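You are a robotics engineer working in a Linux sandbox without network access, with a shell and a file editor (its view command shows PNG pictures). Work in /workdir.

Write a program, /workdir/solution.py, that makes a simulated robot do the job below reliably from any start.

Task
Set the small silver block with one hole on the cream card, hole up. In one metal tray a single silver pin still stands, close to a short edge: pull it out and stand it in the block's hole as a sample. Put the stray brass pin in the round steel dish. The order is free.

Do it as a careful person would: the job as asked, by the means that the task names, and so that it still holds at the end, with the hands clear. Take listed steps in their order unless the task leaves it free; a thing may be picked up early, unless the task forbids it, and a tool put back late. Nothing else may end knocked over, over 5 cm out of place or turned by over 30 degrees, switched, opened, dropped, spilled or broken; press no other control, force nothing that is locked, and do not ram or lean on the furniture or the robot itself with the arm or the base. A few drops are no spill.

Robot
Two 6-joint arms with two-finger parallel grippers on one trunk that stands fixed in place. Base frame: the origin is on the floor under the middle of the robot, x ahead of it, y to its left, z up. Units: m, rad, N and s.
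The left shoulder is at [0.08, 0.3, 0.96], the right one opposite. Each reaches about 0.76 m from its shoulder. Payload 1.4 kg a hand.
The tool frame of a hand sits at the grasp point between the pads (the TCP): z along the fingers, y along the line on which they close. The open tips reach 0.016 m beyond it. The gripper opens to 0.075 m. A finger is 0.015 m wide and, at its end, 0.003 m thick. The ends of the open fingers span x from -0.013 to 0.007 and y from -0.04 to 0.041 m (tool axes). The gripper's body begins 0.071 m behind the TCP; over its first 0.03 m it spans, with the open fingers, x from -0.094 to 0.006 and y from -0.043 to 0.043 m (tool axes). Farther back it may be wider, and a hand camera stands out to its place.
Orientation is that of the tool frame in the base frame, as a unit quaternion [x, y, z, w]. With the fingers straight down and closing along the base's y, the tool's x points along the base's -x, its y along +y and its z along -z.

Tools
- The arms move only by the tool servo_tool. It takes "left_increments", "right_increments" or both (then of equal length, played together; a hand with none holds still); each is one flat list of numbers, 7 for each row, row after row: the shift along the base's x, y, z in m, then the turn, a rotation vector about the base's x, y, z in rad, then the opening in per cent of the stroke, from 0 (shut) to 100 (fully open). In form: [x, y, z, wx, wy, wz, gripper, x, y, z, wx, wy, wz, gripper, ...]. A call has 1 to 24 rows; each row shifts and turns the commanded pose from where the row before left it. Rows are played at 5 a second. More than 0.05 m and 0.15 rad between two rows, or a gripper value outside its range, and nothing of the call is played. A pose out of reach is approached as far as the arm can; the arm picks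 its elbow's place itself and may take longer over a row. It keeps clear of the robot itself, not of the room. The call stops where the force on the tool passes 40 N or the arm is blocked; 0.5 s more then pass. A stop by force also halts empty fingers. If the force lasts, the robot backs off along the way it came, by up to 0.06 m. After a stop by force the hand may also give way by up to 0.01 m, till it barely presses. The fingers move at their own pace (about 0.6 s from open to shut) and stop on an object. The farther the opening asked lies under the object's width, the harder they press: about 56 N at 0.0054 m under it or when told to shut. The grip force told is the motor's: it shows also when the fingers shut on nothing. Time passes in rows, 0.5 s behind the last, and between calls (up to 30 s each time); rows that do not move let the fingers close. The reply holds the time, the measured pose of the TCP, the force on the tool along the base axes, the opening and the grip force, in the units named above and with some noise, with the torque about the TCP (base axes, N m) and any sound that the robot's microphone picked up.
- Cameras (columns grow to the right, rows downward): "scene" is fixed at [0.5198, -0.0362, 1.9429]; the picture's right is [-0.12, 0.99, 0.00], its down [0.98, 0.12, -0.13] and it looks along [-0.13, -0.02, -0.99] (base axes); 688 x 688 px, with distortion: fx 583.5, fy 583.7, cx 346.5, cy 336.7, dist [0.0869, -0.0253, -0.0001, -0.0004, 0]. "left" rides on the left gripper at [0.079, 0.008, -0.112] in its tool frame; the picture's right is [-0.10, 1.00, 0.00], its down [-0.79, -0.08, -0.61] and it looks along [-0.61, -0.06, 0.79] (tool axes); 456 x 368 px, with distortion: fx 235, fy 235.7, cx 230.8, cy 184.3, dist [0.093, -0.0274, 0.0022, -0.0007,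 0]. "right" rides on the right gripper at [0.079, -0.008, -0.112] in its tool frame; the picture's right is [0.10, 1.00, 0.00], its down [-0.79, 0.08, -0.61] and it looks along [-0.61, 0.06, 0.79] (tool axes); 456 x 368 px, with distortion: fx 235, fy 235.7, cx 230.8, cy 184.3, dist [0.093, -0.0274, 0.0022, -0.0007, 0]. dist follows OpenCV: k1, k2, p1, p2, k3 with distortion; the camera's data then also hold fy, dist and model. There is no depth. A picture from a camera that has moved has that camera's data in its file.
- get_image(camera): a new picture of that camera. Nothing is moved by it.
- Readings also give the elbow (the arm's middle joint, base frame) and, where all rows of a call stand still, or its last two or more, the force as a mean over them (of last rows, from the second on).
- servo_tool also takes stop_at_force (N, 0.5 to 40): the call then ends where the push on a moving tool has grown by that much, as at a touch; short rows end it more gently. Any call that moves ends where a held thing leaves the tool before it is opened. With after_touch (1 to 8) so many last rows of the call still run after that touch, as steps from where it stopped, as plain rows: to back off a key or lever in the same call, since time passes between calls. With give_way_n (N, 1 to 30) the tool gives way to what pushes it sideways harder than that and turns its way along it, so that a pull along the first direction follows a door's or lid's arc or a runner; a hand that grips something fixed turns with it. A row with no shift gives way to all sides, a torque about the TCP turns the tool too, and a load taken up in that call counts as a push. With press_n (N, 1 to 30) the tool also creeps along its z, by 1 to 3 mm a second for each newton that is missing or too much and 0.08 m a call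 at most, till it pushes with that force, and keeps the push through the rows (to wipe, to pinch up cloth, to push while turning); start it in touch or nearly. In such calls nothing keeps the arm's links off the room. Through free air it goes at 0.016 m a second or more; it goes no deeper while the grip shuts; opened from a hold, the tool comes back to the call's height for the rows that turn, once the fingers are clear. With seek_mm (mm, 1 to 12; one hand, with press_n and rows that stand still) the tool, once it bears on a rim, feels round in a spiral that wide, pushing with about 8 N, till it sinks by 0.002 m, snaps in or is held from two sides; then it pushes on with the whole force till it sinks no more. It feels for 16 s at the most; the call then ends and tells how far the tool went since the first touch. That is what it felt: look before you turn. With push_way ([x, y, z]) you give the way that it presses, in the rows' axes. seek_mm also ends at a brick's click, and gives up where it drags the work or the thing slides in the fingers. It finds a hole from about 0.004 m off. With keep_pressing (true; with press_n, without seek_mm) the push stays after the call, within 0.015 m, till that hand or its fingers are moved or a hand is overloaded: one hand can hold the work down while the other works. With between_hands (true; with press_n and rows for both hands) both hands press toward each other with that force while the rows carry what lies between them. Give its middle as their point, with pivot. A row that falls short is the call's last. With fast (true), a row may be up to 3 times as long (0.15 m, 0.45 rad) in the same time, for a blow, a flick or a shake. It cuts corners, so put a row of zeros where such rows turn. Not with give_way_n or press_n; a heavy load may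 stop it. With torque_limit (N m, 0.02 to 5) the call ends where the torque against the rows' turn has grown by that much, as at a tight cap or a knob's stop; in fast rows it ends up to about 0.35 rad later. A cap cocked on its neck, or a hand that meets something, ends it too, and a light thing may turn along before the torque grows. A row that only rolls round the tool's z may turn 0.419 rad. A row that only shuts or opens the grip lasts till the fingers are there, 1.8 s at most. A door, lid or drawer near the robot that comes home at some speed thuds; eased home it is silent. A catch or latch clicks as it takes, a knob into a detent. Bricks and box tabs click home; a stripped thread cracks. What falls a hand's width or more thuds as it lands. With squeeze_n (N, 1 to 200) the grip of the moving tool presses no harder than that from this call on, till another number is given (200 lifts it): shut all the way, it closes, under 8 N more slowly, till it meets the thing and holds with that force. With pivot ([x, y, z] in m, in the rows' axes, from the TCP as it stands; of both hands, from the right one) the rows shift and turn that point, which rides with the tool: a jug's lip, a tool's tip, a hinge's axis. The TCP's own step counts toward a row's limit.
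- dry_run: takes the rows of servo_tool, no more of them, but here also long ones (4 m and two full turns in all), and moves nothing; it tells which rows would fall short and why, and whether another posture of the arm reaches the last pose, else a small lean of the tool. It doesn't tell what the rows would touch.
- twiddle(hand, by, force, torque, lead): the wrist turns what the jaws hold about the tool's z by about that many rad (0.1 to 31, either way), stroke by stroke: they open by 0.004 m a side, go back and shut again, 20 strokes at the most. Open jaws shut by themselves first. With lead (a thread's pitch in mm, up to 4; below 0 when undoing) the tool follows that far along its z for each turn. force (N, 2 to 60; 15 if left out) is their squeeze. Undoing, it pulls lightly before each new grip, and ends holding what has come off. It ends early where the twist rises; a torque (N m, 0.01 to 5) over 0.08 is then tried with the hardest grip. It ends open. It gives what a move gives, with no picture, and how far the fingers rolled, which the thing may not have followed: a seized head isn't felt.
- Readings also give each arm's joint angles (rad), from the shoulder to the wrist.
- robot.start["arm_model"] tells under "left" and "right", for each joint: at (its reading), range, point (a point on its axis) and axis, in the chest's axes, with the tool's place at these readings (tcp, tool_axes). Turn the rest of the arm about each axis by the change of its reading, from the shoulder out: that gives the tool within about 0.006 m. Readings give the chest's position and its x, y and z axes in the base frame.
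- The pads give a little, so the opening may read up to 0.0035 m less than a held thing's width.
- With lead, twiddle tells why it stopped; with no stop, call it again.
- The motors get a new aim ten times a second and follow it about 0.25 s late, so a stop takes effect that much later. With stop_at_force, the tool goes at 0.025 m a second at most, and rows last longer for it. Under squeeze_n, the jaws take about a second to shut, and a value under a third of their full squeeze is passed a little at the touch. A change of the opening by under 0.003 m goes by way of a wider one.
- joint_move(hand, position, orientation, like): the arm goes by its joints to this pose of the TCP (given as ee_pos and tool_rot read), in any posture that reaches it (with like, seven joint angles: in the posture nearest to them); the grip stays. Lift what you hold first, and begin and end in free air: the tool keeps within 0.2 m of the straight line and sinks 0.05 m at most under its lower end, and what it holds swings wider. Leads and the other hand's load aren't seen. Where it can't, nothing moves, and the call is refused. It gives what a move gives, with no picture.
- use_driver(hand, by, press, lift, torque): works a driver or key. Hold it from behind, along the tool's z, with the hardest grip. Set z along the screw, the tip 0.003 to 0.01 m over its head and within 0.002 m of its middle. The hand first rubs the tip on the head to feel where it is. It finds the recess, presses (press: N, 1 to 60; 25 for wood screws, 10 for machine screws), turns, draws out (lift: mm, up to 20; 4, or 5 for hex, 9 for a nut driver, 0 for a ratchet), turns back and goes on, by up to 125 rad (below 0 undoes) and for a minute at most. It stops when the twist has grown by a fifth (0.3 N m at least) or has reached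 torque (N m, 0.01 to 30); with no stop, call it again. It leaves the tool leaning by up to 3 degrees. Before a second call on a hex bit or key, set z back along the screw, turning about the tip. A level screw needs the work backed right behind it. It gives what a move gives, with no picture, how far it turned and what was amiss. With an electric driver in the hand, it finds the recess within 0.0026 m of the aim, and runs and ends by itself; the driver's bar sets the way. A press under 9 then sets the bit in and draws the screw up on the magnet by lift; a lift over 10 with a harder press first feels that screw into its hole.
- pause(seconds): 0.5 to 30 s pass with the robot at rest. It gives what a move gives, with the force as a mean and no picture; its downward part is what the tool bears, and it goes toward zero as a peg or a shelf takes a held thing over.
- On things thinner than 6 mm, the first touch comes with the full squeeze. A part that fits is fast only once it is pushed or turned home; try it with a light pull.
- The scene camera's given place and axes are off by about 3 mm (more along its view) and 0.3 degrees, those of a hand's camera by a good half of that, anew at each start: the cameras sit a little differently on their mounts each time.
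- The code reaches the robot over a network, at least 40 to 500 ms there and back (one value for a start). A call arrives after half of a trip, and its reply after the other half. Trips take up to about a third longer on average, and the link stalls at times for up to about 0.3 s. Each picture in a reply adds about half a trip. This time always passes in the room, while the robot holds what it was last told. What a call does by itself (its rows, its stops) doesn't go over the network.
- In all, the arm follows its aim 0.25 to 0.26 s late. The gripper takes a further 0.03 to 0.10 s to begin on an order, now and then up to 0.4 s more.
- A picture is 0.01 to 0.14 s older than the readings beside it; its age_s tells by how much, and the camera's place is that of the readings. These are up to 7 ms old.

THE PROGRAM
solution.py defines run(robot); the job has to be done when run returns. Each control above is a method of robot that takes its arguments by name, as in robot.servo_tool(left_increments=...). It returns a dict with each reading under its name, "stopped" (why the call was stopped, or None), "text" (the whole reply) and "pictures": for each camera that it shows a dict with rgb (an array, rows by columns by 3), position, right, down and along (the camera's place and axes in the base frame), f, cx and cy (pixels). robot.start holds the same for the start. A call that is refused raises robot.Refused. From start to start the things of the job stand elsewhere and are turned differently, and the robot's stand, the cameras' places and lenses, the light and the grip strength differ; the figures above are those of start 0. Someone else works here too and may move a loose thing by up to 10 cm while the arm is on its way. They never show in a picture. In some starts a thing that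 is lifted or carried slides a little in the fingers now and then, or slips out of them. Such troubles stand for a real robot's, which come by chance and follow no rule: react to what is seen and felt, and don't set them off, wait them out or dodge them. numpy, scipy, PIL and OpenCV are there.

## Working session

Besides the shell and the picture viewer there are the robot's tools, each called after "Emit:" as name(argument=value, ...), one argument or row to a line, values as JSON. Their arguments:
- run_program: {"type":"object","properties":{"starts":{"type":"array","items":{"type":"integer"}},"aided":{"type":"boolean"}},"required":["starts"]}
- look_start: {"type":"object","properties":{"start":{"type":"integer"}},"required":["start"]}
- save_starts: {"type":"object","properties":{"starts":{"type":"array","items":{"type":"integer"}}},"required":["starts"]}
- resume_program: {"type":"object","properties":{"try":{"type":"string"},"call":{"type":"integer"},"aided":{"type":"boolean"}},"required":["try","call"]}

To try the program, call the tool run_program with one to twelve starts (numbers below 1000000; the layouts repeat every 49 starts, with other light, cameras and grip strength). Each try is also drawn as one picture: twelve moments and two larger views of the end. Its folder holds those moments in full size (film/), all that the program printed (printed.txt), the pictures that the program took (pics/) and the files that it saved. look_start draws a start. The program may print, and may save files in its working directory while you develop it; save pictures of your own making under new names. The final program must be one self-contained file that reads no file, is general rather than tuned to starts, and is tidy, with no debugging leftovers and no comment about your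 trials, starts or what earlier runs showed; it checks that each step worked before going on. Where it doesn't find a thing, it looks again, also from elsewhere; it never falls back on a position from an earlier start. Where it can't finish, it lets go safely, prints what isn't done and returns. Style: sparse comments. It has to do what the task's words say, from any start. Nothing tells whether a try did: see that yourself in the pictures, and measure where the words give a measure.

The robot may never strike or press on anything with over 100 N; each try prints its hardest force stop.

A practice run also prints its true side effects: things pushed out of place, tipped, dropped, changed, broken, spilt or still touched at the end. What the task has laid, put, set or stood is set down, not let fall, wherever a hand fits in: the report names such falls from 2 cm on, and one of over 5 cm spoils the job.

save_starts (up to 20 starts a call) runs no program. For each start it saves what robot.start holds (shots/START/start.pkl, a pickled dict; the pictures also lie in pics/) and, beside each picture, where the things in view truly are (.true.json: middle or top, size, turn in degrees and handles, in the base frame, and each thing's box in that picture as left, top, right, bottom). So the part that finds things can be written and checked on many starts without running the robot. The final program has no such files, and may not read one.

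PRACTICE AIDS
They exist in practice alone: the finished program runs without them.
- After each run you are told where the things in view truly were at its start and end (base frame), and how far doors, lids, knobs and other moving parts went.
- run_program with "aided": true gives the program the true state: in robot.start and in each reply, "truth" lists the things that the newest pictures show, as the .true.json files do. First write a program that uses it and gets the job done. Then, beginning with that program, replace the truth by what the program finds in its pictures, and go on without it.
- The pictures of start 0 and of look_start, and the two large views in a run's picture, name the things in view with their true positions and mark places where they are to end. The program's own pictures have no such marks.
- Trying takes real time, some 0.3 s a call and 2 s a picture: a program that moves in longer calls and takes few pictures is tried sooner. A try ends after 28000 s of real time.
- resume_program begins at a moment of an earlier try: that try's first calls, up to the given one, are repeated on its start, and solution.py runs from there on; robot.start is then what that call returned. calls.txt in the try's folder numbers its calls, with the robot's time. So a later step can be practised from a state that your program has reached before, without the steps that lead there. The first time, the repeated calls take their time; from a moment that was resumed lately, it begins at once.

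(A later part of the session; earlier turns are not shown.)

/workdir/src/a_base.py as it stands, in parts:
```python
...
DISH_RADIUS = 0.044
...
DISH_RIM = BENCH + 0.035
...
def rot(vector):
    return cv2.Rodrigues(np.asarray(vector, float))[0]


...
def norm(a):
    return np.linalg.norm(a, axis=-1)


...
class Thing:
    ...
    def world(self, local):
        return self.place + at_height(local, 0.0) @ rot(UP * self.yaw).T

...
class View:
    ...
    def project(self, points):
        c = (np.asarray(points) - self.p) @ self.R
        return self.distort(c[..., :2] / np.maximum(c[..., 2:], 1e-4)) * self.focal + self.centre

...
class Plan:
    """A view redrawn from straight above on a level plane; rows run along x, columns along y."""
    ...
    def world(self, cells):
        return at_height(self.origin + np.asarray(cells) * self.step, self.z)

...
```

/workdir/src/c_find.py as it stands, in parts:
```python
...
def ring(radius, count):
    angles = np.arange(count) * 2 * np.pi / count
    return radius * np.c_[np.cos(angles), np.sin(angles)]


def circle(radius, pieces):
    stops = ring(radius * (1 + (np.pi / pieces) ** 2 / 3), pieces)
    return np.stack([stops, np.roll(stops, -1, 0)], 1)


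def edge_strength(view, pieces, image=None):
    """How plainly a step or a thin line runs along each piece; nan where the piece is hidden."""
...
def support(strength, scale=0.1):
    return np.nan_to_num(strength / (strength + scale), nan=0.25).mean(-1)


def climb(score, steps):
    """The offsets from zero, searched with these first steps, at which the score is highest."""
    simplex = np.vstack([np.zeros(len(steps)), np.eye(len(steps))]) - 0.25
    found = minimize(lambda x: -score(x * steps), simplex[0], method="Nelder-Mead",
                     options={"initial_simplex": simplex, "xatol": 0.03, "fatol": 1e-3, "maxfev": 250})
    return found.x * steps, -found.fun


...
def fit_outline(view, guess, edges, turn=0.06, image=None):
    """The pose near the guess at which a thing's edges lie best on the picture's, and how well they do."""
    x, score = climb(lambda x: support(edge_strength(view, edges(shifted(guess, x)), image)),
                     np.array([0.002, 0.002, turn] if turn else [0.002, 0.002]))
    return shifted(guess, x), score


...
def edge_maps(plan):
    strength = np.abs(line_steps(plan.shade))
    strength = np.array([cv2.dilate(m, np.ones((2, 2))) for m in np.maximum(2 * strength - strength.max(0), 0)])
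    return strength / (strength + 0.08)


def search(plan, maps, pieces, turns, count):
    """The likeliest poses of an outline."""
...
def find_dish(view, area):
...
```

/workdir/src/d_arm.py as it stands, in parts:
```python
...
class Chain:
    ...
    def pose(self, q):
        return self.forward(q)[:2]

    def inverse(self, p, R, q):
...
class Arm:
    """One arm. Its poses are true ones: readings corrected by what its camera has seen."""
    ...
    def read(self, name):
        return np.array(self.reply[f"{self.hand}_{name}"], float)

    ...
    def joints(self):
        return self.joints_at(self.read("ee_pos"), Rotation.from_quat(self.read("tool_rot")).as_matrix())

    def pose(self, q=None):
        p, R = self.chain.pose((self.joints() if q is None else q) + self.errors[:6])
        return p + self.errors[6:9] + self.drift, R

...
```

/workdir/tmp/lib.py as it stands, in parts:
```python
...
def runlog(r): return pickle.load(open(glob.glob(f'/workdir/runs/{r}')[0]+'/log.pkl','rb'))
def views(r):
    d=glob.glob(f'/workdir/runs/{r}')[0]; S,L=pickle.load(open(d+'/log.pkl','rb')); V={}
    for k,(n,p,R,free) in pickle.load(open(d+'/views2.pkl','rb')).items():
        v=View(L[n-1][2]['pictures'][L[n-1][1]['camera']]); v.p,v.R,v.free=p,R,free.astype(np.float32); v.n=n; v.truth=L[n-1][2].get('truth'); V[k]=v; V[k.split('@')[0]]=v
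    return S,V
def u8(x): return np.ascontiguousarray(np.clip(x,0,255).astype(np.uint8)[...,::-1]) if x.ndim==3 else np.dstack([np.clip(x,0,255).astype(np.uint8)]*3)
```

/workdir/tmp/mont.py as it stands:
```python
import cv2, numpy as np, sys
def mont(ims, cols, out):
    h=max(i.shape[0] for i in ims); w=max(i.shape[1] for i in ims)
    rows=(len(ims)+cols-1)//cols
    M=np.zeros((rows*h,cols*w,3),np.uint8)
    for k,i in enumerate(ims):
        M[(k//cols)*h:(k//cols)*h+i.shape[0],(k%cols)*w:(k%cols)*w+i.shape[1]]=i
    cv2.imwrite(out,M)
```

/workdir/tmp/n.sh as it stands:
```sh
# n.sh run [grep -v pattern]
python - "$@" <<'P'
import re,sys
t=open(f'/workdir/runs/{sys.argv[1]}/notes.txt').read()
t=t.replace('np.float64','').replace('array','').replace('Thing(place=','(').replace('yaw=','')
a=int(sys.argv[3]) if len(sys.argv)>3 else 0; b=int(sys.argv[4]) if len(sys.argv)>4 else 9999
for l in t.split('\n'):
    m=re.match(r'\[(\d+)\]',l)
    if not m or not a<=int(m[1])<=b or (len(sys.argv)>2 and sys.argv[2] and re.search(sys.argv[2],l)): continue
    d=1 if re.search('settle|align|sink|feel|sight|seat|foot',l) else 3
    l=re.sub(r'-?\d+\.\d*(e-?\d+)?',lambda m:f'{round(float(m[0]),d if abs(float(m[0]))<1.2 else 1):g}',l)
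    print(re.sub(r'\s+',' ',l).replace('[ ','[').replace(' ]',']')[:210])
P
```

```bash
cd /workdir && cat tmp/lib.py tmp/show.py; ls runs/014_start5; cat runs/014_start5/printed.txt | head -40
```

```text
import glob,pickle,json,sys,time
sys.path.insert(0,'/workdir/tmp')
from mont import mont
def note(*a):
    if VERBOSE: print(*a)
VERBOSE=False
for _f in sorted(glob.glob('/workdir/src/[a-y]*.py')): exec(compile(open(_f).read(),_f,'exec'))
np.set_printoptions(precision=2,suppress=True,linewidth=200)
def shot(s):
    S=pickle.load(open(f'/workdir/shots/{s}/start.pkl','rb'))
    L=json.load(open(f'/workdir/shots/{s}/pics/000_scene.true.json'))['things']
    T={x['name']:x for x in L}; T['oily']=[x for x in L if x['name']=='oily pin']
    return S,T
def runlog(r): return pickle.load(open(glob.glob(f'/workdir/runs/{r}')[0]+'/log.pkl','rb'))
def views(r):
    d=glob.glob(f'/workdir/runs/{r}')[0]; S,L=pickle.load(open(d+'/log.pkl','rb')); V={}
    for k,(n,p,R,free) in pickle.load(open(d+'/views2.pkl','rb')).items():
        v=View(L[n-1][2]['pictures'][L[n-1][1]['camera']]); v.p,v.R,v.free=p,R,free.astype(np.float32); v.n=n; v.truth=L[n-1][2].get('truth'); V[k]=v; V[k.split('@')[0]]=v
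    return S,V
def u8(x): return np.ascontiguousarray(np.clip(x,0,255).astype(np.uint8)[...,::-1]) if x.ndim==3 else np.dstack([np.clip(x,0,255).astype(np.uint8)]*3)
import sys,pickle,glob; sys.path.insert(0,'/workdir/tmp')
from mont import *
# usage: show.py run first last [cols] [zoom] [x0 y0 x1 y1]
d=glob.glob(f'/workdir/runs/{sys.argv[1]}')[0]; S,L=pickle.load(open(d+'/log.pkl','rb'))
sel=None
if ',' in sys.argv[2]: sel=[int(x) for x in sys.argv[2].split(',') if x]; a,b=0,9999
else: a,b=int(sys.argv[2]),int(sys.argv[3])
cols=int(sys.argv[4]) if len(sys.argv)>4 else 3; z=float(sys.argv[5]) if len(sys.argv)>5 else 1
ims=[]
for i,(n,kw,r) in enumerate(L,1):
    if n=='get_image' and a<=i<=b and (sel is None or i in sel):
        c=kw['camera']; im=r['pictures'][c]['rgb'][...,::-1]
        if c=='scene':
            if sel is None: im=cv2.resize(im,(368,368),interpolation=cv2.INTER_AREA)
        else: im=im[::-1,::-1]
        if len(sys.argv)>6: x0,y0,x1,y1=map(int,sys.argv[6:10]); im=im[y0:y1,x0:x1]
        im=cv2.resize(np.ascontiguousarray(im),None,fx=z,fy=z,interpolation=cv2.INTER_CUBIC if z>=1 else cv2.INTER_AREA)
        cv2.putText(im,f'{i}{c[0]}',(3,16),0,.55,(0,255,255),2); ims.append(im)
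mont(ims,cols,'/workdir/tmp/m.png')
calls.txt
film
film.png
log.pkl
notes.txt
pics
printed.txt
solution.py
views2.pkl
the silver pin did not go into the hole
the block or the card is not to be seen
Not done: the silver pin does not stand in the block
Not done: the block is not on the card
```

```bash
cd /workdir && python tmp/show.py 014_start5 66,74,76,78,80,82,84,86,93 0 5 3 170 130 290 280; sh tmp/n.sh 014_start5 'grip\?|block\?|lying|survey|settle|sink|align' 140 300
```

```text
[140] feel [3 0.9 0] 0.6 [-3.3 -3.3 -1.7] 0.9
[142] feel [2.3 1 -0.1] 0.4 [-3.9 -3.4 -1.9] 0.9
[144] feel [1.4 1.1 -0.3] 0.3 [-4.2 -3.4 -2.1] 0.9
[146] feel [0.4 1.1 -0.3] 0.1 [-4.1 -4.2 -2.3] 0.9
[148] feel [-1.2 0 -0.8] -0 [-3.2 -4.4 -1.8] 0.9
[149] seat [-3.4 2.7 -0] [-1.4 -2.2 -5.5]
[150] seat [-3.7 4.7 -0.4] [-4.2 -2.3 -6.8]
[151] seat [-4.1 5.9 -0.5] [-5.4 -1.6 -9.3]
[152] seat [-4.2 7.6 -0.3] [-5.6 -2.2 -9.7]
[168] feel [4.4 0 0.1] 0.8 [-2.3 -2 -1] 0.9
[170] feel [3.7 0.6 0.4] 0.7 [-3.5 -2.8 -2.2] 0.9
[172] feel [2.4 1 0] 0.5 [-3.2 -3.4 -1.9] 0.9
[174] feel [1 1 0.1] 0.3 [-3.5 -3.9 -2.1] 0.9
[176] feel [-0 1.1 0.3] 0.2 [-3.7 -4.7 -2] 0.9
[178] feel [-0.2 1 -0.1] 0.1 [-4 -4.8 -2] 0.9
[180] feel [-1.1 0.8 0.1] 0.1 [-4.2 -5 -1.8] 0.9
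[181] seat [-2.6 3.8 -0.1] [-2.1 -3.2 -5]
[182] seat [-2.9 6.4 0.2] [-4 -3.1 -7.5]
[183] seat [-3.2 8.4 -0.1] [-5.5 -2.4 -9.2]
[184] seat [-3.9 10.1 -0] [-5 -2.1 -9.5]
[200] feel [3.6 0.7 0.2] 0.7 [-2.3 -2 -1.1] 0.9
[202] feel [2.2 1 0.1] 0.5 [-2.4 -2.9 -2] 0.9
[204] feel [1.1 1.1 0.1] 0.3 [-2.8 -3.7 -1.9] 0.9
[206] feel [1.1 1.2 -0] 0.3 [-3.5 -4.3 -1.9] 0.9
[208] feel [0.6 1.2 -0.2] 0.2 [-4.1 -4.8 -2] 0.9
[210] feel [-0.6 1.1 -0.1] 0.1 [-4 -5.1 -1.8] 0.9
[211] seat [-1.4 3.9 -0.1] [-2.5 -2.9 -5.2]
[212] seat [-1.5 7.2 -0.1] [-4.3 -3.7 -7.2]
[213] seat [-2.8 10.5 -0.3] [-4.6 -3.7 -9.3]
[214] seat [-3.5 12.3 -0.4] [-5.1 -2.4 -9.5]
[230] feel [1.4 -0.6 0.3] 0.3 [-1.6 -2.4 -0.9] 0.9
[232] feel [0.9 3.1 0.3] 0.6 [-2.2 -5 -2.2] 0.9
[234] feel [-0.2 3.1 0.5] 0.5 [-2.7 -4.8 -2] 0.9
[236] feel [-0.6 3.1 0.4] 0.5 [-3.1 -5.2 -2] 0.9
[237] seat [-3.3 6.7 0.1] [-0.9 -3.8 -4.9]
[238] seat [-4.3 9.9 0.1] [-3.3 -3.5 -7.1]
[239] seat [-4.7 12.7 0.3] [-5.4 -3.4 -9.7]
[240] seat [-5.3 15 0.3] [-5.2 -2.7 -9.5]
[241] TROUBLE the silver pin did not go into the hole
[244] TROUBLE the block or the card is not to be seen
[245] real time 394.9 cpu 9.5
```

View /workdir/tmp/m.png

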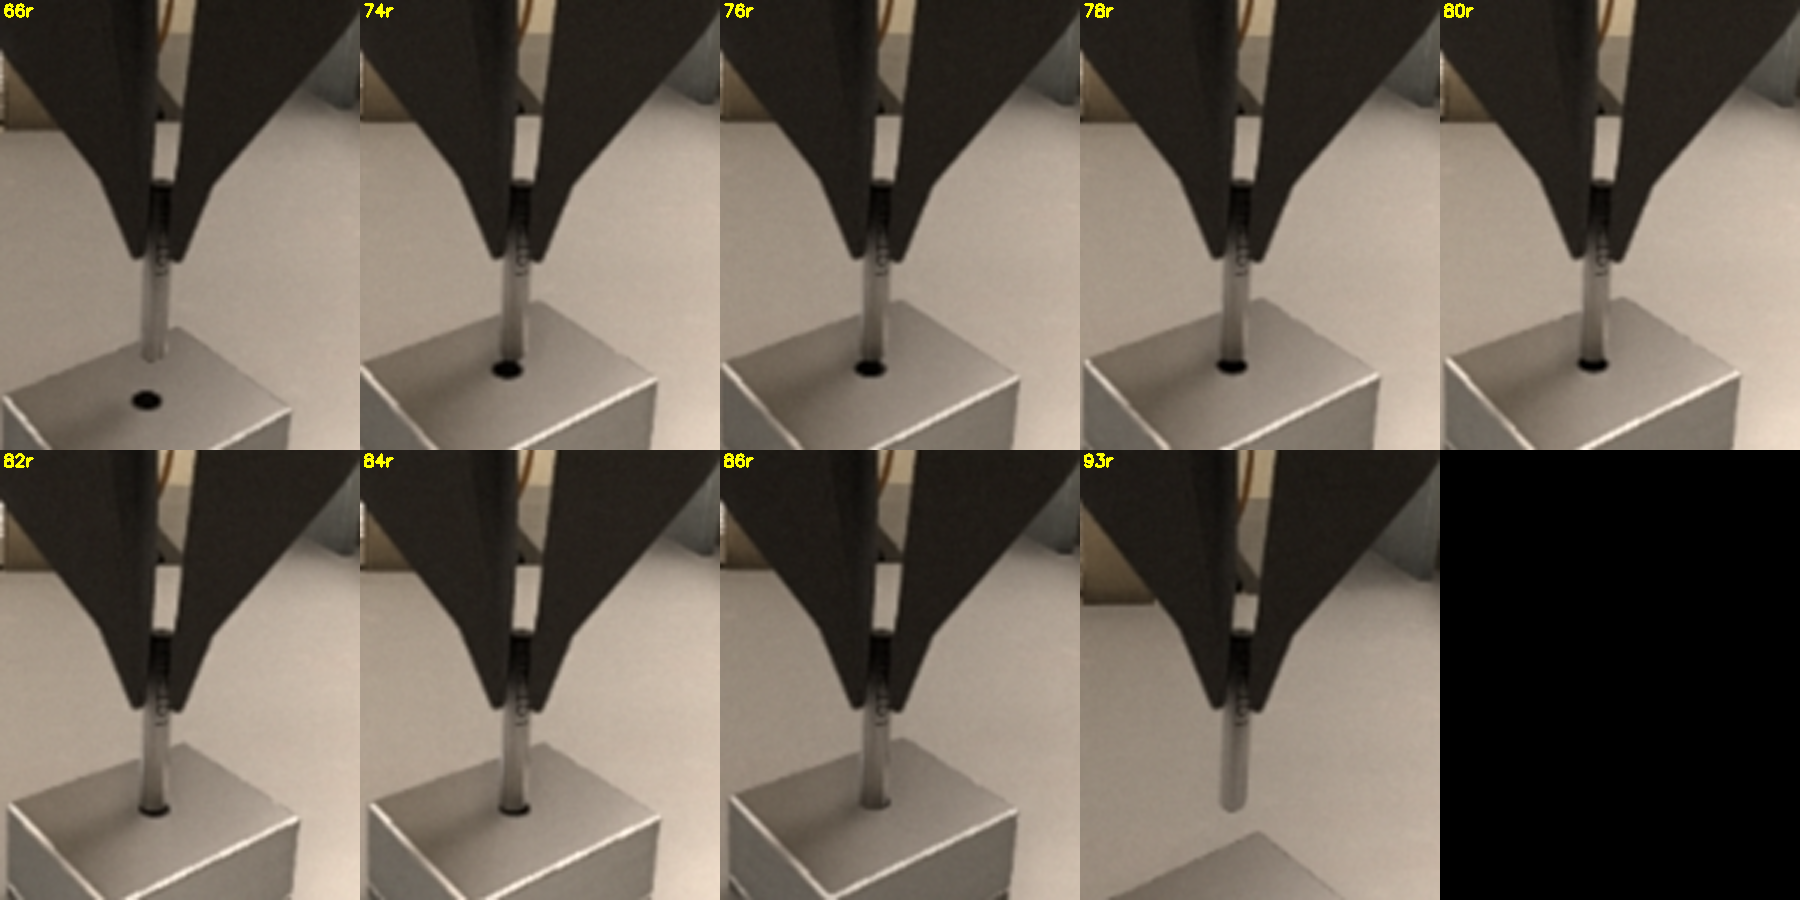

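```bash
cd /workdir && cat > tmp/jl.py <<'E'
from lib import *
# joint lags: jl.py run hand first last
run,hand,a,b=sys.argv[1],sys.argv[2],int(sys.argv[3]),int(sys.argv[4])
S,L=runlog(run)
class Rb: start=S
arm=Arm(Rb,hand); ch=arm.chain
p,R=ch.pose(ch.home); aim=ch.home
for i,(n,kw,r) in enumerate(L,1):
    if n=='servo_tool' and hand+'_increments' in kw:
        rows=np.reshape(kw[hand+'_increments'],(-1,7))
        for row in rows:
            p=p+row[:3]; R=rot(row[3:6])@R; aim=ch.inverse(p,R,aim)
        arm.reply=r; q=arm.joints()
        if a<=i<=b: print(i,len(rows),'q',np.round(q*1e3,1),'lag',np.round((aim-q)*1e3,1),'F',r[hand+'_wrist_force'])
E
cd tmp && python jl.py 014_start5 right 49 135
```

```text
49 1 q [ 386.8  797.7  805.3 1028.4 1545.7   37.8] lag [-6.3 -6.3 10.7 -8.5 -5.  -0.1] F [4.2, 1.6, 1.9]
51 14 q [ 386.   817.8  869.4  933.3 1544.    39.3] lag [ -5.7   0.6  20.3 -14.5  -4.4  -2.2] F [0.0, -0.4, 2.0]
52 9 q [ 382.5  819.1  887.5  920.2 1541.1   36.8] lag [ -5.6  -0.3  14.4 -10.1  -4.1  -0.9] F [-2.4, -1.0, -0.1]
54 2 q [ 382.2  818.8  888.3  919.2 1539.5   38.9] lag [-5.3  0.  13.6 -9.1 -2.6 -3.1] F [-3.0, -1.0, 0.7]
56 12 q [ 380.7  881.6  632.4 1112.3 1538.8   37.7] lag [ -2.9  -0.9  18.2 -11.3  -4.3  -0.9] F [5.6, 3.2, 3.3]
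58 24 q [-237.5  481.8 1282.1  866.9 1562.6   71.7] lag [-3.3  6.2  6.3 -6.5  1.4 -2.4] F [-4.9, 0.4, -2.6]
59 7 q [-242.9  479.8 1296.2  861.1 1560.    64.7] lag [ -6.4  -8.7  11.8 -11.9  -4.4  -3.8] F [1.6, -0.4, -0.3]
61 10 q [-244.7  452.3 1357.7  833.8 1555.6   63.5] lag [ -6.3  -8.3   4.1 -11.2  -1.1  -4.1] F [-1.6, 0.4, -0.7]
63 9 q [-246.5  449.3 1355.9  830.3 1553.7   60.6] lag [ -6.8  -3.1   7.7 -11.8  -0.3  -3.1] F [-1.7, 0.0, -0.7]
65 9 q [-246.1  448.4 1370.8  818.2 1554.    60.9] lag [ -6.6  -5.2   9.4 -13.2  -0.3  -2.9] F [3.1, -1.5, 1.6]
67 2 q [-246.4  446.9 1374.6  812.1 1553.5   60.7] lag [ -6.3  -3.7  15.4 -17.    0.2  -2.7] F [1.7, 0.1, 1.1]
68 2 q [-246.1  447.  1388.4  802.1 1554.    60.9] lag [ -6.5  -4.6  12.8 -17.3  -0.3  -2.8] F [4.4, -1.3, 1.4]
69 2 q [-247.7  449.7 1394.   793.8 1553.3   59.5] lag [ -4.9  -6.2  15.6 -18.5   0.5  -1.4] F [-1.6, 0.1, -0.3]
70 2 q [-245.5  447.1 1404.7  783.7 1554.2   61.5] lag [ -6.3  -3.7  14.9 -18.3   0.   -2.7] F [2.9, -0.1, 1.7]
71 2 q [-246.4  448.2 1410.6  776.7 1553.7   60.7] lag [ -5.8  -4.3  18.2 -21.    0.3  -2.2] F [1.5, 0.2, 1.7]
72 2 q [-246.1  446.2 1418.5  758.5 1554.8   61.1] lag [ -5.9  -2.2  20.  -12.7  -0.7  -2.5] F [4.6, -1.5, 3.5]
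73 1 q [-243.   446.1 1418.4  758.7 1555.9   62. ] lag [-2.1 -4.9  9.3  0.8  2.1  2.4] F [-0.2, -0.9, 0.1]
75 9 q [-240.2  443.1 1423.3  755.9 1561.1   63.6] lag [-2.9 -7.7 16.4 -2.5 -2.1  2.3] F [2.4, -0.6, 1.9]
77 9 q [-238.8  434.8 1437.4  746.3 1561.5   64.9] lag [-3.6 -5.5 11.2  4.3 -2.1  1.6] F [2.9, -1.5, 1.9]
79 9 q [-239.8  431.4 1442.2  744.8 1561.    64.1] lag [-2.8 -8.1 15.6  2.6 -1.7  2.3] F [3.5, -1.3, 1.2]
81 9 q [-239.   426.2 1449.1  745.1 1561.6   64.7] lag [-4.  -9.  17.4 -0.3 -2.5  1.4] F [3.1, -1.0, 2.1]
83 9 q [-239.5  424.7 1451.6  744.  1561.3   64.3] lag [ -4.5 -11.6  20.8  -1.1  -2.8   1. ] F [4.6, -1.2, 2.2]
85 9 q [-240.3  419.  1461.4  740.  1560.9   63.6] lag [-4.6 -9.8 17.   0.9 -2.9  0.9] F [2.9, -0.6, 0.0]
87 9 q [-234.4  426.6 1443.2  763.1 1568.1   73.1] lag [-6.5  5.1  9.  -0.3 -7.4 -5.5] F [-1.9, 0.5, -0.7]
88 9 q [-232.2  426.5 1442.3  766.2 1567.9   77.3] lag [-3.8  4.5 14.5  1.8 -4.3 -5.8] F [0.7, 0.0, 1.5]
89 9 q [-227.1  422.1 1452.1  755.9 1577.4   78.3] lag [ -6.    9.8   9.3  15.8 -12.   -4.3] F [0.4, -0.7, 0.8]
90 9 q [-225.1  419.8 1456.   752.3 1580.6   81.4] lag [ -5.8  12.1   6.9  18.  -14.1  -5.6] F [0.4, -0.4, 1.2]
91 5 q [-223.4  423.3 1379.1  832.3 1575.5   82.2] lag [-6.3 -4.4  4.3 -6.  -9.  -5.1] F [-3.1, 0.3, -2.5]
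92 9 q [-243.3  472.6 1296.7  859.7 1560.1   68.6] lag [ -5.9  -1.4  11.3 -10.5  -4.5  -7.7] F [1.7, -0.1, 0.6]
94 11 q [-243.7  457.7 1356.4  831.6 1556.3   64.4] lag [ -7.4 -15.3  17.  -18.9  -1.7  -5. ] F [1.8, -0.2, 0.4]
96 9 q [-242.8  451.4 1367.1  820.5 1560.2   64.7] lag [-9.6 -9.3  7.  -8.4 -6.3 -6.4] F [-0.6, -0.5, -0.5]
98 2 q [-242.1  451.1 1367.6  820.4 1560.5   65.3] lag [-10.3  -9.   16.5 -18.2  -6.7  -7. ] F [3.6, -1.4, 1.2]
99 2 q [-243.9  451.2 1372.   814.1 1557.5   64.2] lag [ -8.8  -8.8  21.6 -21.7  -3.9  -6.2] F [3.5, -0.2, 1.6]
100 2 q [-241.5  449.9 1390.2  803.2 1560.6   63.5] lag [-11.1  -8.   14.  -20.9  -6.8  -5.4] F [4.2, -1.7, 1.8]
101 2 q [-242.6  449.9 1395.6  791.5 1559.6   63. ] lag [-10.6  -5.4  14.6 -17.9  -6.2  -5.4] F [2.5, -0.5, 1.1]
102 2 q [-243.9  449.7 1407.4  779.9 1559.    61.8] lag [ -9.4  -4.8  12.2 -16.1  -5.6  -4.3] F [3.7, -1.0, 2.1]
103 2 q [-245.1  449.4 1410.6  770.8 1558.4   63.2] lag [ -7.7  -3.8  17.9 -16.6  -4.8  -5.2] F [7.1, -1.3, 4.2]
104 2 q [-243.   448.5 1413.7  764.7 1561.    64.6] lag [ -8.9  -4.5  27.3 -21.2  -6.9  -5.9] F [4.8, -1.9, 4.3]
105 1 q [-240.2  448.7 1413.3  764.9 1560.    65.7] lag [-3.1 -6.1 12.1 -4.4 -1.1  0.2] F [1.3, -1.4, 0.0]
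107 9 q [-237.7  444.2 1421.8  758.7 1564.9   66.8] lag [-5.1 -7.4 16.1 -4.8 -5.7 -0.6] F [2.4, -0.5, 0.6]
109 9 q [-236.   438.2 1428.5  759.7 1568.4   69.7] lag [-7.3 -7.6 19.  -9.4 -9.4 -3.9] F [2.2, -1.0, 1.3]
111 9 q [-236.6  432.5 1437.8  754.2 1567.9   69.2] lag [-7.7 -6.  15.6 -5.7 -9.5 -4.2] F [2.0, -0.1, 1.5]
113 9 q [-237.   430.7 1441.   752.4 1568.2   71. ] lag [ -8.3  -8.1  18.2  -5.7 -10.5  -6.9] F [3.7, -2.0, 2.0]
115 9 q [-237.5  427.5 1445.9  750.6 1568.    70.6] lag [ -9.1  -9.1  19.1  -5.7 -11.   -7.6] F [3.7, -0.3, 1.8]
117 9 q [-235.9  432.2 1434.2  768.7 1566.1   74.2] lag [-3.9  4.8  8.6 -1.8 -4.8 -5.6] F [-2.9, 1.0, -1.5]
118 9 q [-231.3  433.3 1432.5  770.8 1571.4   73.3] lag [-5.6  1.4 18.9 -1.  -8.2 -2.4] F [-1.3, 0.4, -0.5]
119 9 q [-226.9  428.4 1442.2  763.5 1576.3   80.8] lag [ -6.8   8.8  12.   10.1 -11.3  -7.4] F [0.7, -0.2, 1.5]
120 9 q [-224.5  426.9 1445.   760.  1581.2   81.9] lag [ -5.5   7.7  14.7  10.7 -14.2  -5.4] F [0.5, -0.9, 2.1]
121 5 q [-223.9  428.7 1375.6  832.6 1574.    84.1] lag [-5.2 -6.   2.6 -4.8 -7.2 -6.5] F [-3.4, 1.1, -2.5]
122 9 q [-240.5  471.4 1304.5  856.9 1561.4   69.1] lag [-8.8 -0.2  3.5 -7.7 -5.7 -8.2] F [-2.0, 1.8, -2.1]
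124 10 q [-241.7  457.  1351.7  834.8 1561.4   67.1] lag [-10.4  -9.4   8.3 -14.   -7.4  -8.6] F [-0.7, 0.6, -1.9]
126 9 q [-243.9  455.8 1355.9  829.9 1557.8   63.8] lag [-10.9 -10.1  11.9 -15.1  -5.3  -7.5] F [0.0, -0.3, -0.8]
128 2 q [-246.1  455.7 1356.8  826.7 1556.6   62.2] lag [ -8.7 -10.   21.  -21.8  -4.1  -6. ] F [7.1, -2.1, 2.3]
129 2 q [-244.2  454.  1375.3  812.4 1557.6   63.5] lag [ -9.5  -9.2  13.8 -17.9  -4.6  -6.4] F [4.7, -1.3, 1.1]
130 2 q [-244.1  455.3 1378.9  807.4 1557.7   63.7] lag [ -9.5  -9.4  18.5 -22.3  -4.6  -6.4] F [2.9, -0.4, 1.3]
131 2 q [-243.7  454.2 1386.   798.9 1557.3   62.4] lag [ -9.8  -7.7  20.5 -23.5  -4.1  -5.1] F [3.2, 0.0, 1.7]
132 2 q [-244.   453.6 1401.   786.4 1560.2   65.5] lag [ -9.7  -7.   15.2 -20.9  -7.1  -8.3] F [4.1, -0.6, 1.0]
133 2 q [-244.8  453.5 1403.5  776.5 1556.7   63.6] lag [ -8.4  -5.4  20.4 -20.1  -3.4  -6. ] F [3.3, -0.6, 2.3]
134 2 q [-243.9  451.6 1409.4  765.9 1558.7   64.3] lag [ -9.1  -5.1  26.8 -20.2  -5.1  -6.5] F [5.9, -2.2, 3.6]
135 1 q [-240.8  451.1 1409.5  766.3 1559.7   65.1] lag [-3.  -6.5 13.6 -5.5 -1.   0.3] F [2.0, -0.8, -0.6]
```

```bash
cd /workdir && cat > tmp/jl2.py <<'E'
from lib import *
import os
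for run in sorted(os.listdir('/workdir/runs')):
    if run<'011' or not os.path.exists(f'/workdir/runs/{run}/log.pkl'): continue
    S,L=runlog(run)
    for hand in ('left','right'):
        class Rb: start=S
        arm=Arm(Rb,hand); ch=arm.chain
        p,R=ch.pose(ch.home); aim=ch.home; E=[];Q=[];J=[]
        for i,(n,kw,r) in enumerate(L,1):
            if n=='servo_tool' and hand+'_increments' in kw:
                rows=np.reshape(kw[hand+'_increments'],(-1,7))
                for row in rows:
                    p=p+row[:3]; R=rot(row[3:6])@R; a=ch.inverse(p,R,aim); aim=aim if a is None else a
                arm.reply=r; q=arm.joints()
                wig=len(rows)>=9 and np.all(np.sum(rows[-7:,:3]*rows[-8:-1,:3],1)<0)
                if wig and norm(rows[-7,:3])>0.008: E.append(p-arm.read('ee_pos')); J.append(aim-q)
        if E: print(run,hand[0],'start diff',(np.array(S[hand+'_ee_pos'])-ch.tcp)*1e3,'n',len(E),'mean lag',np.median(E,0)*1e3,'J',np.median(J,0)*1e3,'sd',np.std(J,0)*1e3)
E
cd tmp && python jl2.py
```

```text
013_start2 r start diff [0.1 0.2 0.2] n 7 mean lag [ 8.99  2.63 16.75] J [  1.83 -22.34   9.25 -35.61   1.31   2.77] sd [ 1.57 10.42  8.6  20.97  1.43  2.51]
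013_start5 l start diff [-0.1  0.   0.1] n 10 mean lag [1.58 1.61 1.16] J [-3.66  3.03 -4.41  1.92 -1.88 -3.41] sd [0.91 3.64 6.43 4.08 1.77 1.9 ]
013_start5 r start diff [-0.1 -0.2  0.2] n 28 mean lag [-3.58 -1.23 -2.22] J [-5.85 -2.8   9.01  0.79 -3.85 -2.79] sd [ 3.1  12.01 10.83 18.89  7.37  1.93]
014_start24 l start diff [ 0.1 -0.1  0.2] n 1 mean lag [-0.69  0.05 -1.22] J [  0.38  -8.27  21.29 -15.1   -0.97   0.01] sd [0. 0. 0. 0. 0. 0.]
014_start24 r start diff [0.1 0.1 0.2] n 6 mean lag [-0.84 -0.88 -0.59] J [ -0.3  -10.82  18.96 -10.25   2.57  -0.61] sd [0.92 4.6  5.7  4.25 1.47 1.32]
014_start39 l start diff [ 0.3 -0.2 -0.3] n 3 mean lag [-0.08  0.63 -4.64] J [-1.02  5.06  7.17 -4.63  0.07  0.43] sd [0.47 0.81 0.82 1.46 0.75 0.19]
014_start39 r start diff [ 0.1 -0.1 -0.2] n 10 mean lag [0.66 0.95 0.4 ] J [  2.04   6.91 -11.12   8.1    2.82   1.72] sd [0.91 7.96 6.72 4.78 2.93 1.54]
014_start5 l start diff [-0.1  0.   0.1] n 7 mean lag [1.9  0.91 1.21] J [ -2.22   7.22 -10.54   2.34  -2.13  -1.41] sd [0.99 5.26 6.96 5.93 2.32 2.29]
014_start5 r start diff [-0.1 -0.2  0.2] n 14 mean lag [-5.93 -0.6  -8.81] J [ -7.52   7.25  14.52   7.33 -13.09  -6.48] sd [1.8  4.02 5.92 9.64 3.6  2.92]
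```

```bash
cd /workdir && for r in 013_start2 014_start24 014_start39; do echo $r; sh tmp/n.sh $r 'grip\?|block\?|lying|survey|settle|sink' 0 300 | grep -E 'tilt|foot|align|feel| seat'; done
```

```text
013_start2
[9] seat [0.5 3.4 -4.4]
[44] seat [-0.2 -0.2 1.9]
[44] tilt 28
[52] foot [15.1 -0.3 38.3] 0
[57] align [-5 -0.9 -4.4] 0.9 [0.1 -2.1 1.5]
[59] align [-0.1 1 -1.2] 0.9 [0.4 -1 3.5]
[61] align [0.1 1.4 -1.5] 0.9 [0.6 -0.2 2.5]
[63] align [-0.5 0.8 -2.6] 0.9 [0.9 -0.7 -0.6]
[65] align [-0.9 0.5 -1.5] 0.9 [-0.4 -0.5 -1.4]
[73] feel [3.2 -0.6 0.1] 0.6 [-1.6 0.4 -6.4] 0.9
[75] feel [3.9 -0.4 -0.3] 0.7 [-2.9 0.2 -7.2] 0.9
[77] feel [3.8 -0.4 -0.2] 0.7 [-4.3 0.3 -7.2] 0.9
[79] feel [3.9 -0.4 -0.3] 0.7 [-5.7 0.5 -7.1] 0.9
[81] feel [3.8 -0.3 -0.3] 0.6 [-7 0.6 -7] 0.9
[83] feel [3.2 -0.3 -0.1] 0.6 [-8 0.9 -6.6] 0.9
[85] feel [2.6 -0.1 -0.1] 0.4 [-8.4 0.8 -7] 0.9
[87] feel [1.5 -0.1 -0.3] 0.2 [-8.5 1.4 -7.3] 0.9
[89] feel [1.3 0.1 -0.3] 0.2 [-9.7 0.9 -7.3] 0.9
[91] feel [-0 0.4 -0.3] 0 [-9.9 2 -7.2] 0.9
[93] feel [-2.5 0.3 -0.1] 0 [-7.8 1.7 -6.7] 0.9
[99] align [-6.4 1.7 -4.5] 0.9 [1.2 -0.1 1.2]
[101] align [-0.5 1.9 -1.6] 0.9 [1.3 0.3 3.1]
[103] align [0.3 0.8 -1.1] 0.9 [1.4 -0.1 2.3]
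[105] align [-1.9 -0.7 -1.7] 0.9 [-0.3 0.1 0.5]
[107] align [0.8 0.2 1.9] 0.9 [0.7 0.1 2.4]
[113] feel [4 -0.6 -0.2] 0.7 [-2.1 0.1 -4.7] 0.9
[115] feel [3.8 -0.5 0] 0.7 [-3.4 0.5 -5.5] 0.9
[117] feel [4.3 -0.5 -0.3] 0.7 [-4.6 0.9 -6.4] 0.9
[119] feel [3.9 -0.4 -0] 0.7 [-5.8 0.8 -6.8] 0.9
[121] feel [3.8 -0.3 -0.1] 0.7 [-6.7 1.1 -7.1] 0.9
[123] feel [3.5 -0.3 -0.1] 0.6 [-7.8 2 -7.2] 0.9
[125] feel [2.8 -0.1 0.1] 0.6 [-8.7 1.4 -6.8] 0.9
[127] feel [-0 0.3 0] 0 [-7.4 1.9 -6.9] 0.9
[129] feel [-3.3 0.3 -0.4] 0 [-5.6 1.1 -6.2] 0.9
014_start24
[10] seat [-1.7 -2.6 0.9]
[22] seat [-2.7 -1.4 1.8]
[22] tilt 38
[35] foot [21.9 0.1 34.9] 0
[39] align [-3.9 0.9 -2.2] 1 [-0.5 0.5 4]
[41] align [-0.8 0.3 -5.1] 1 [-0.8 0.7 2.8]
[43] align [0.6 -1.3 -2.2] 0.9 [0.2 -1.1 1.7]
[45] align [0.2 -0.6 -2.4] 1 [0.6 -0.1 -0.1]
[47] align [-0.7 1.1 -1.6] 0.9 [-0.4 0 -0.8]
[57] feel [4.4 -1 0] 0.8 [-1.9 0.4 -1.3] 0.9
[59] feel [4.2 -0.9 -0] 0.8 [-3.2 1 -1.9] 0.9
[61] feel [3.9 -0.8 0.1] 0.7 [-4.3 1.1 -1.9] 0.9
[63] feel [2.9 -0.6 0] 0.6 [-4.8 1.4 -2] 0.9
[65] feel [1.6 -0.3 0.2] 0.4 [-5.3 2 -2] 0.9
[67] feel [-0.1 -0.4 -0.1] 0 [-4.3 1.8 -2.2] 0.9
[69] feel [-1.9 0.9 -0.7] 0.1 [-3.9 2.1 -1.5] 0.9
[70] seat [-2.5 -0.4 -2.3] [-3.8 1.7 -3.9]
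[71] seat [-2.5 -1 -7.7] [-1.8 0.8 -3.3]
[72] seat [-2.5 -1.2 -11.6] [-1.8 0.4 -4.8]
[73] seat [-2.3 -1 -14.5] [-2 -0.1 -5.8]
[74] seat [-2.4 -0.1 -18.4] [-1.8 -0.8 -4.8]
014_start39
[10] seat [-0.4 -0.9 0.2]
[35] seat [0.8 -0.8 3]
[35] tilt 44
[42] foot [23.9 0.3 32] 0
[47] align [-3.5 2 -5.4] 0.9 [1 0.7 0.1]
[49] align [1.1 0.9 5.4] 0.8 [0.5 1.3 9.9]
[51] align [-2.2 0.1 -7.9] 0.8 [-0.2 1.1 0.7]
[53] align [0.2 1 3.9] 0.8 [-0.8 1.3 6.9]
[55] align [1.2 0.7 -1.1] 0.8 [0.8 1.4 4.9]
[66] feel [9 0.1 -0.2] 0.8 [-2.7 0.9 -0.9] 0.9
[68] feel [8.9 0.1 -0.1] 0.8 [-4.2 0.8 -2.1] 0.9
[70] feel [8.6 -0.1 -0.4] 0.8 [-5.2 1.1 -2.3] 0.9
[72] feel [8.4 -0 -0.4] 0.8 [-6.3 1 -2] 0.9
[74] feel [6.2 -0.1 -0.1] 0.8 [-5.9 0.9 -2.2] 0.9
[76] feel [5.8 -0.1 -0.4] 0.7 [-6.5 1.2 -2.1] 0.9
[78] feel [4.3 -0.1 -0.2] 0.6 [-6.7 1.2 -2.3] 0.9
[80] feel [2.4 0 -0.2] 0.3 [-6.5 0.9 -2.4] 0.9
[82] feel [0.5 0.1 -0.1] 0 [-6.5 1.2 -2.5] 0.9
[84] feel [-1.1 0.1 -0.4] -0 [-6 0.9 -2] 0.9
[85] seat [-3.6 -1.2 -5.7] [-2.7 1.3 -2.3]
[86] seat [-3.8 -1.2 -17.9] [-1.8 0 2.2]
```

```bash
cd /workdir && sh tmp/n.sh 014_start24 'block\?' 0 16; sh tmp/n.sh 014_start39 'block\?|settle|sink' 0 31; cat > tmp/v.py <<'E'
from lib import *
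S,L=runlog('014_start24')
ims=[u8(r['pictures']['left']['rgb'][::-1,::-1]) for n,kw,r in L[:16] if n=='get_image' and kw['camera']=='left']
S,L=runlog('014_start39')
ims+=[u8(r['pictures']['left']['rgb'][::-1,::-1]) for n,kw,r in L[:31] if n=='get_image' and kw['camera']=='left'][-3:]
mont([cv2.resize(i,None,fx=1.3,fy=1.3) for i in ims],3,'/workdir/tmp/m.png')
E
cd tmp && python v.py
```

```text
[5] survey (([0.646, -0.052, 0.919]), (0.004)) (([0.516 , -0.218, 0.924]), (1.082)) (([0.665, -0.307 , 0.9]), (0.523)) (([0.584, 0.19, 0.935]), (0)) (([0.627, -0.022, 0.922]), (-1.6))
[8] sight 293 True [0.6 10.8 -2.8]
[10] sight 277 True [-0.2 -1 -0.4]
[10] seat [-1.7 -2.6 0.9]
[10] lying [0.598 0.196 0.907] -67 0.549
[10] lying [0.57 0.187 0.907] -69.3 0.505
[10] grip? True 0 2.4 58 2.3 ((0.007), (0.004), ([0 , 0 , 0.006]), (20.2), (32))
[10] grip? False 40 -47.6 54 -1.9 ((0.007), (0.009), ([0 , 0 , 0.012]), (-67.8), (48))
[10] grip True 2.4 58
[12] settle [-0.7 0 -1.2]
[13] sight 70 False [11.9 4.2 -1.2]
[13] TROUBLE the tray is not where it was
[5] survey (([0.608, -0.008, 0.919]), (-0.002)) (([0.666, -0.31, 0.924]), (2.7)) (([0.691, -0.188, 0.9]), (1.5)) (([0.554, 0.168, 0.935]), (0)) (([0.588, 0.023, 0.922]), (-1.6))
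[8] sight 271 True [6.5 1.5 -1.9]
[10] sight 264 True [0.4 0 -0.2]
[10] seat [-0.4 -0.9 0.2]
[10] lying [0.563 0.156 0.907] 31.1 0.543
[10] lying [0.547 0.18 0.907] 38.4 0.486
[10] grip? True 0 0.473 42 4.1 ((0.006), (0.004), ([0, 0, 0]), (-54.9), (24))
[10] grip? False 20 -69.5 46 -1.028 ((0.001), (0.008), ([0.006, 0.003, 0]), (25.1), (40))
[10] grip? False 40 -49.5 40 -0.677 ((0.002), (0.008), ([0.006, 0.003, 0]), (25.1), (34))
[10] grip True 0.473 42
[14] sight 249 True [0.1 0.6 -0.8]
[14] pick (([0.589, 0.022, 0.922]), (1.6)) (([0.589, 0.022, 0.922]), (-1.5))
[21] width 0.039 [0 0 0]
[23] truth [('brass pin', [0.579, 0.017, 0.938], 90, 2)]
[26] dish None 0.039
[26] TROUBLE the dish is not where it was
[30] survey (([0.608, -0.008, 0.919]), (-0.002)) (([0.666, -0.31, 0.924]), (2.7)) (([0.691, -0.188, 0.9]), (1.5)) (([0.554, 0.168, 0.935]), (0)) (([0.556, 0.167, 0.903]), (0.6))
```

View /workdir/tmp/m.png

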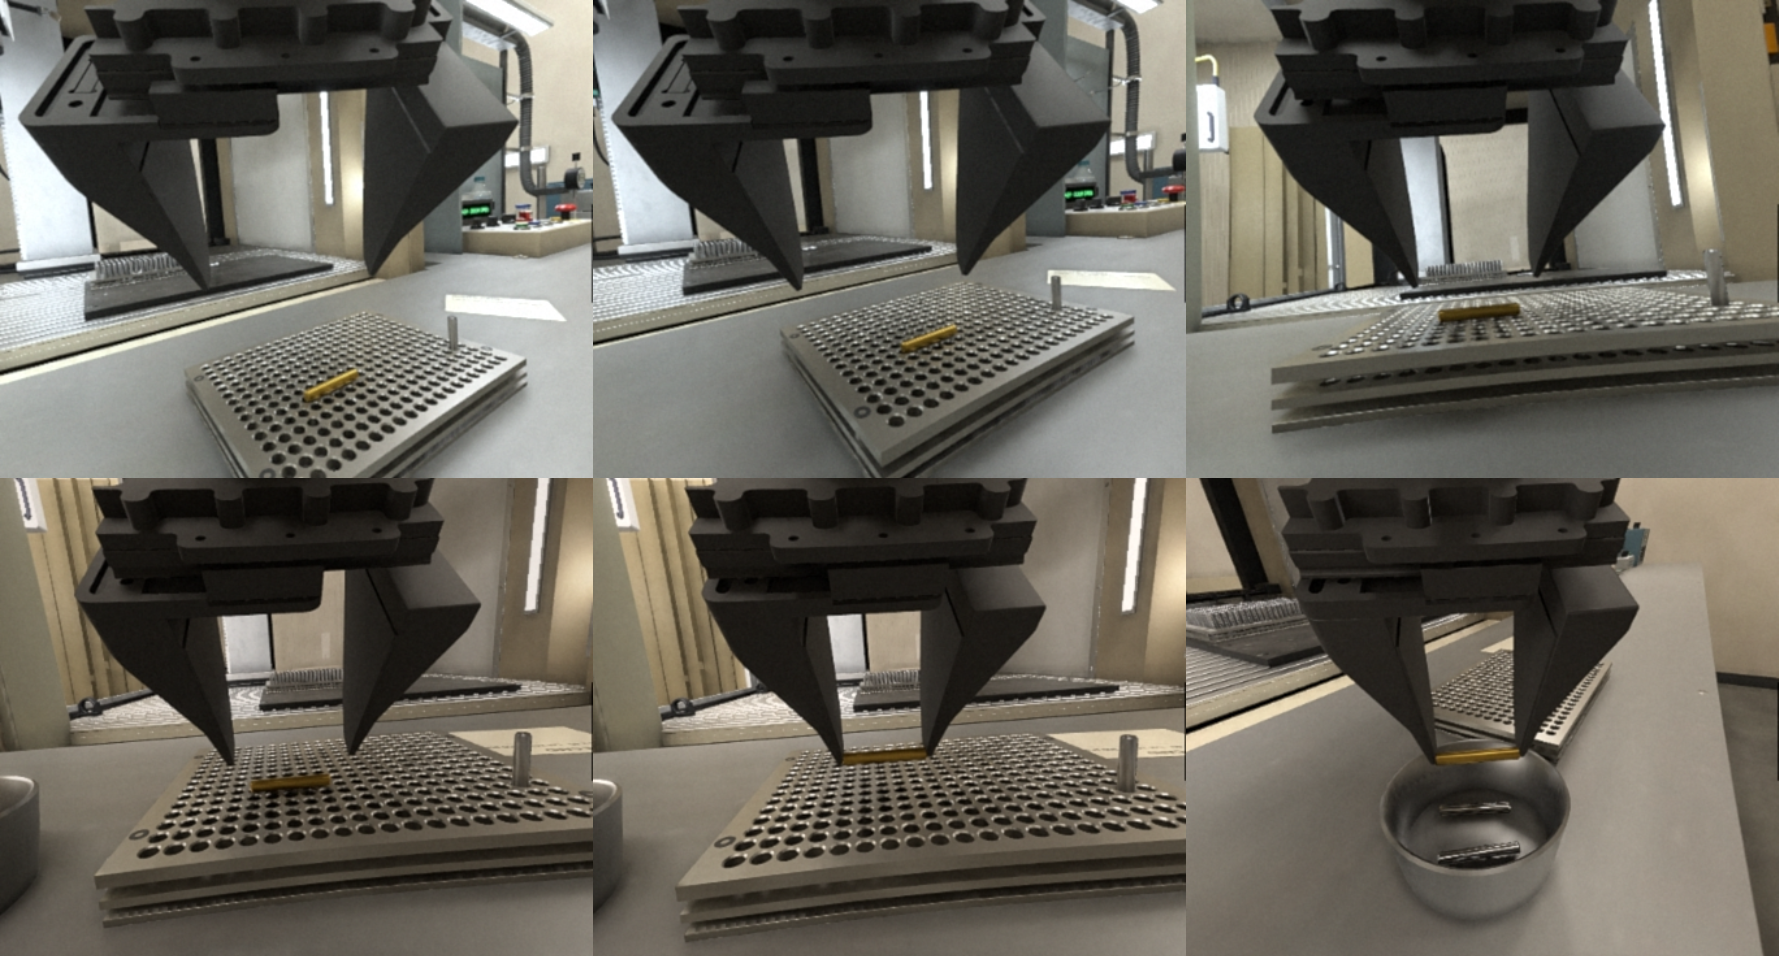

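```bash
cd /workdir && cat > tmp/d1.py <<'E'
from lib import *
import os
ims=[]
for run in sorted(os.listdir('/workdir/runs')):
    if not os.path.exists(f'/workdir/runs/{run}/views2.pkl'): continue
    S,V=views(run)
    if 'dish' not in V: continue
    v=V['dish']; sc=[x for k,x in V.items() if k.startswith('scene@')][0]
    d0=find_dish(sc,([0.55,0.15],[0.2,0.2]))
    plan=Plan(v,(d0.place,0.08),DISH_RIM,0.002)
    print(run)
    best=None
    for g in search(plan,edge_maps(plan),circle(DISH_RADIUS,16),1,4):
        d,s=fit_outline(v,g,lambda d:d.world(circle(DISH_RADIUS,24)),turn=0)
        ray=(g.place-v.p)/norm(g.place-v.p)
        f=lambda x:Thing(g.place+[x[0],x[1],0]+x[2]*ray)
        x,s3=climb(lambda x:support(edge_strength(v,f(x).world(circle(DISH_RADIUS,24)))),np.array([0.002,0.002,0.005]))
        print('   guess',(g.place-d0.place)*1e3,'fit',(d.place-d0.place)*1e3,round(s,2),'3d',(f(x).place-d0.place)*1e3,round(s3,2))
        if best is None or s3>best[0]: best=s3,f(x)
    im=cv2.resize(u8(v.rgb),None,fx=3,fy=3,interpolation=cv2.INTER_CUBIC)
    for d,c in ((d0,(0,0,255)),(best[1],(0,255,0))):
        for u in v.project(d.world(ring(DISH_RADIUS,36))): cv2.circle(im,tuple(np.round(u*3+1).astype(int)),2,c,-1)
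    u=np.round(v.project(d0.place)*3).astype(int)
    im=np.pad(im,((300,300),(300,300),(0,0)))[u[1]+50:u[1]+500,u[0]:u[0]+600][::-1,::-1]
    ims.append(np.ascontiguousarray(im))
mont(ims,3,'/workdir/tmp/m.png')
E
cd tmp && python d1.py
```

```text
012_start13
   guess [ 7.61 -0.35  0.  ] fit [ 8.   -1.36  0.  ] 0.73 3d [ 4.18 -1.22  2.5 ] 0.75
   guess [-58.01   9.75   0.  ] fit [-57.55   6.47   0.  ] 0.32 3d [-53.31   5.99  -1.81] 0.32
   guess [-29.44  -1.39   0.  ] fit [-26.27  -4.65   0.  ] 0.36 3d [-25.02  -3.65  -1.27] 0.36
   guess [15.42 72.25  0.  ] fit [21.12 72.32  0.  ] 0.41 3d [ 8.34 71.48  4.94] 0.41
012_start22
   guess [0.54 2.51 0.  ] fit [1.76 3.21 0.  ] 0.67 3d [ 5.97  1.98 -7.25] 0.76
   guess [-7.59  9.8   0.  ] fit [-7.43  7.55  0.  ] 0.51 3d [-1.89  2.22 -8.22] 0.56
   guess [-20.03  -5.58   0.  ] fit [-7.41  7.56  0.  ] 0.51 3d [-20.61  -3.74   5.5 ] 0.38
   guess [-73.58 -37.16   0.  ] fit [-71.81 -40.1    0.  ] 0.32 3d [-69.3  -42.53  -3.78] 0.33
012_start30
   guess [-12.5    9.83   0.  ] fit [-13.93   6.07   0.  ] 0.52 3d [  1.01  -2.43 -16.93] 0.7
   guess [-5.63  3.61  0.  ] fit [-4.43  1.35  0.  ] 0.57 3d [ -0.23  -1.06 -10.57] 0.73
   guess [-17.22  -0.25   0.  ] fit [-16.99  -0.33   0.  ] 0.52 3d [-17.22  -0.29   0.66] 0.52
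   guess [-23.16  -2.36   0.  ] fit [-23.33  -1.74   0.  ] 0.47 3d [-19.77  -4.73  -5.69] 0.5
012_start36
   guess [-1.47  2.11  0.  ] fit [-2.86  1.26  0.  ] 0.75 3d [ 2.68 -0.18 -3.77] 0.8
   guess [-21.64   6.12   0.  ] fit [-18.07   4.87   0.  ] 0.43 3d [-13.63   3.43  -7.05] 0.48
   guess [-33.59  -0.63   0.  ] fit [-19.38   1.83   0.  ] 0.42 3d [-23.35  -8.32 -12.85] 0.35
   guess [ 1.88 17.78  0.  ] fit [ 0.72 16.71  0.  ] 0.34 3d [ 2.11 16.25 -1.6 ] 0.35
012_start39
   guess [1.   3.44 0.  ] fit [1.39 2.04 0.  ] 0.7 3d [ 4.17  0.81 -3.37] 0.75
   guess [-11.74  11.82   0.  ] fit [-10.49  10.55   0.  ] 0.41 3d [ -2.91   5.   -11.83] 0.47
   guess [-14.24  -1.95   0.  ] fit [-12.16   1.55   0.  ] 0.42 3d [ -3.29   1.2  -13.62] 0.5
   guess [-17.29  21.62   0.  ] fit [-6.76 14.15  0.  ] 0.35 3d [ -4.07  14.08 -12.5 ] 0.35
012_start5
   guess [-0.98 -0.49  0.  ] fit [-3.19 -0.52  0.  ] 0.67 3d [ 5.48 -2.34 -6.1 ] 0.77
   guess [-20.27   4.12   0.  ] fit [-20.26   4.73   0.  ] 0.4 3d [-11.38   0.28  -9.65] 0.46
   guess [ 7.24 17.04  0.  ] fit [ 8.05 16.21  0.  ] 0.3 3d [15.09 14.94 -9.47] 0.33
   guess [-27.1  -12.17   0.  ] fit [-27.1  -12.98   0.  ] 0.27 3d [-15.87  -0.66  -5.27] 0.45
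013_start2
   guess [1.18 3.27 0.  ] fit [1.24 3.54 0.  ] 0.59 3d [ 2.17  1.7  -3.62] 0.67
   guess [-8.55 13.59  0.  ] fit [-0.91  1.8   0.  ] 0.59 3d [  5.1   -3.24 -19.22] 0.54
   guess [  1.35 -33.94   0.  ] fit [  1.7  -39.89   0.  ] 0.43 3d [  3.75 -38.04  -4.65] 0.42
   guess [ -2.2  -28.64   0.  ] fit [-10.47 -24.52   0.  ] 0.39 3d [-10.69 -20.05  16.56] 0.41
013_start5
   guess [-3.98 -8.57  0.  ] fit [-2.17 -9.35  0.  ] 0.52 3d [  3.22 -14.04  -5.03] 0.64
   guess [-50.12  58.8    0.  ] fit [-48.59  62.76   0.  ] 0.26 3d [-43.08  57.47  -5.32] 0.27
   guess [-40.34  45.98   0.  ] fit [-34.58  41.98   0.  ] 0.28 3d [-44.69  55.53   8.1 ] 0.28
   guess [-45.65  20.58   0.  ] fit [-46.12  20.1    0.  ] 0.22 3d [-44.39  19.1   -1.17] 0.22
014_start39
   guess [-0.11  4.41  0.  ] fit [1.22 2.41 0.  ] 0.65 3d [ 2.34  0.65 -3.09] 0.7
   guess [ 1.04 -5.56  0.  ] fit [1.2  2.41 0.  ] 0.65 3d [ 2.38  0.67 -3.13] 0.7
   guess [-7.58 19.02  0.  ] fit [-4.44 16.35  0.  ] 0.39 3d [-2.79  9.85 -8.98] 0.46
   guess [  9.44 -12.74   0.  ] fit [  9.76 -13.55   0.  ] 0.43 3d [  9.97 -12.52   1.01] 0.43
014_start5
   guess [-2.6 -0.5  0. ] fit [-1.38 -0.71  0.  ] 0.56 3d [ 2.   -3.1  -2.95] 0.66
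   guess [-40.79  48.56   0.  ] fit [-39.73  47.74   0.  ] 0.25 3d [-41.48  51.04   3.91] 0.27
   guess [-47.07  46.42   0.  ] fit [-47.33  47.65   0.  ] 0.26 3d [-40.4   40.2   -5.85] 0.27
   guess [22.86 -3.67  0.  ] fit [22.57  1.43  0.  ] 0.39 3d [13.84  4.76  5.3 ] 0.4
```

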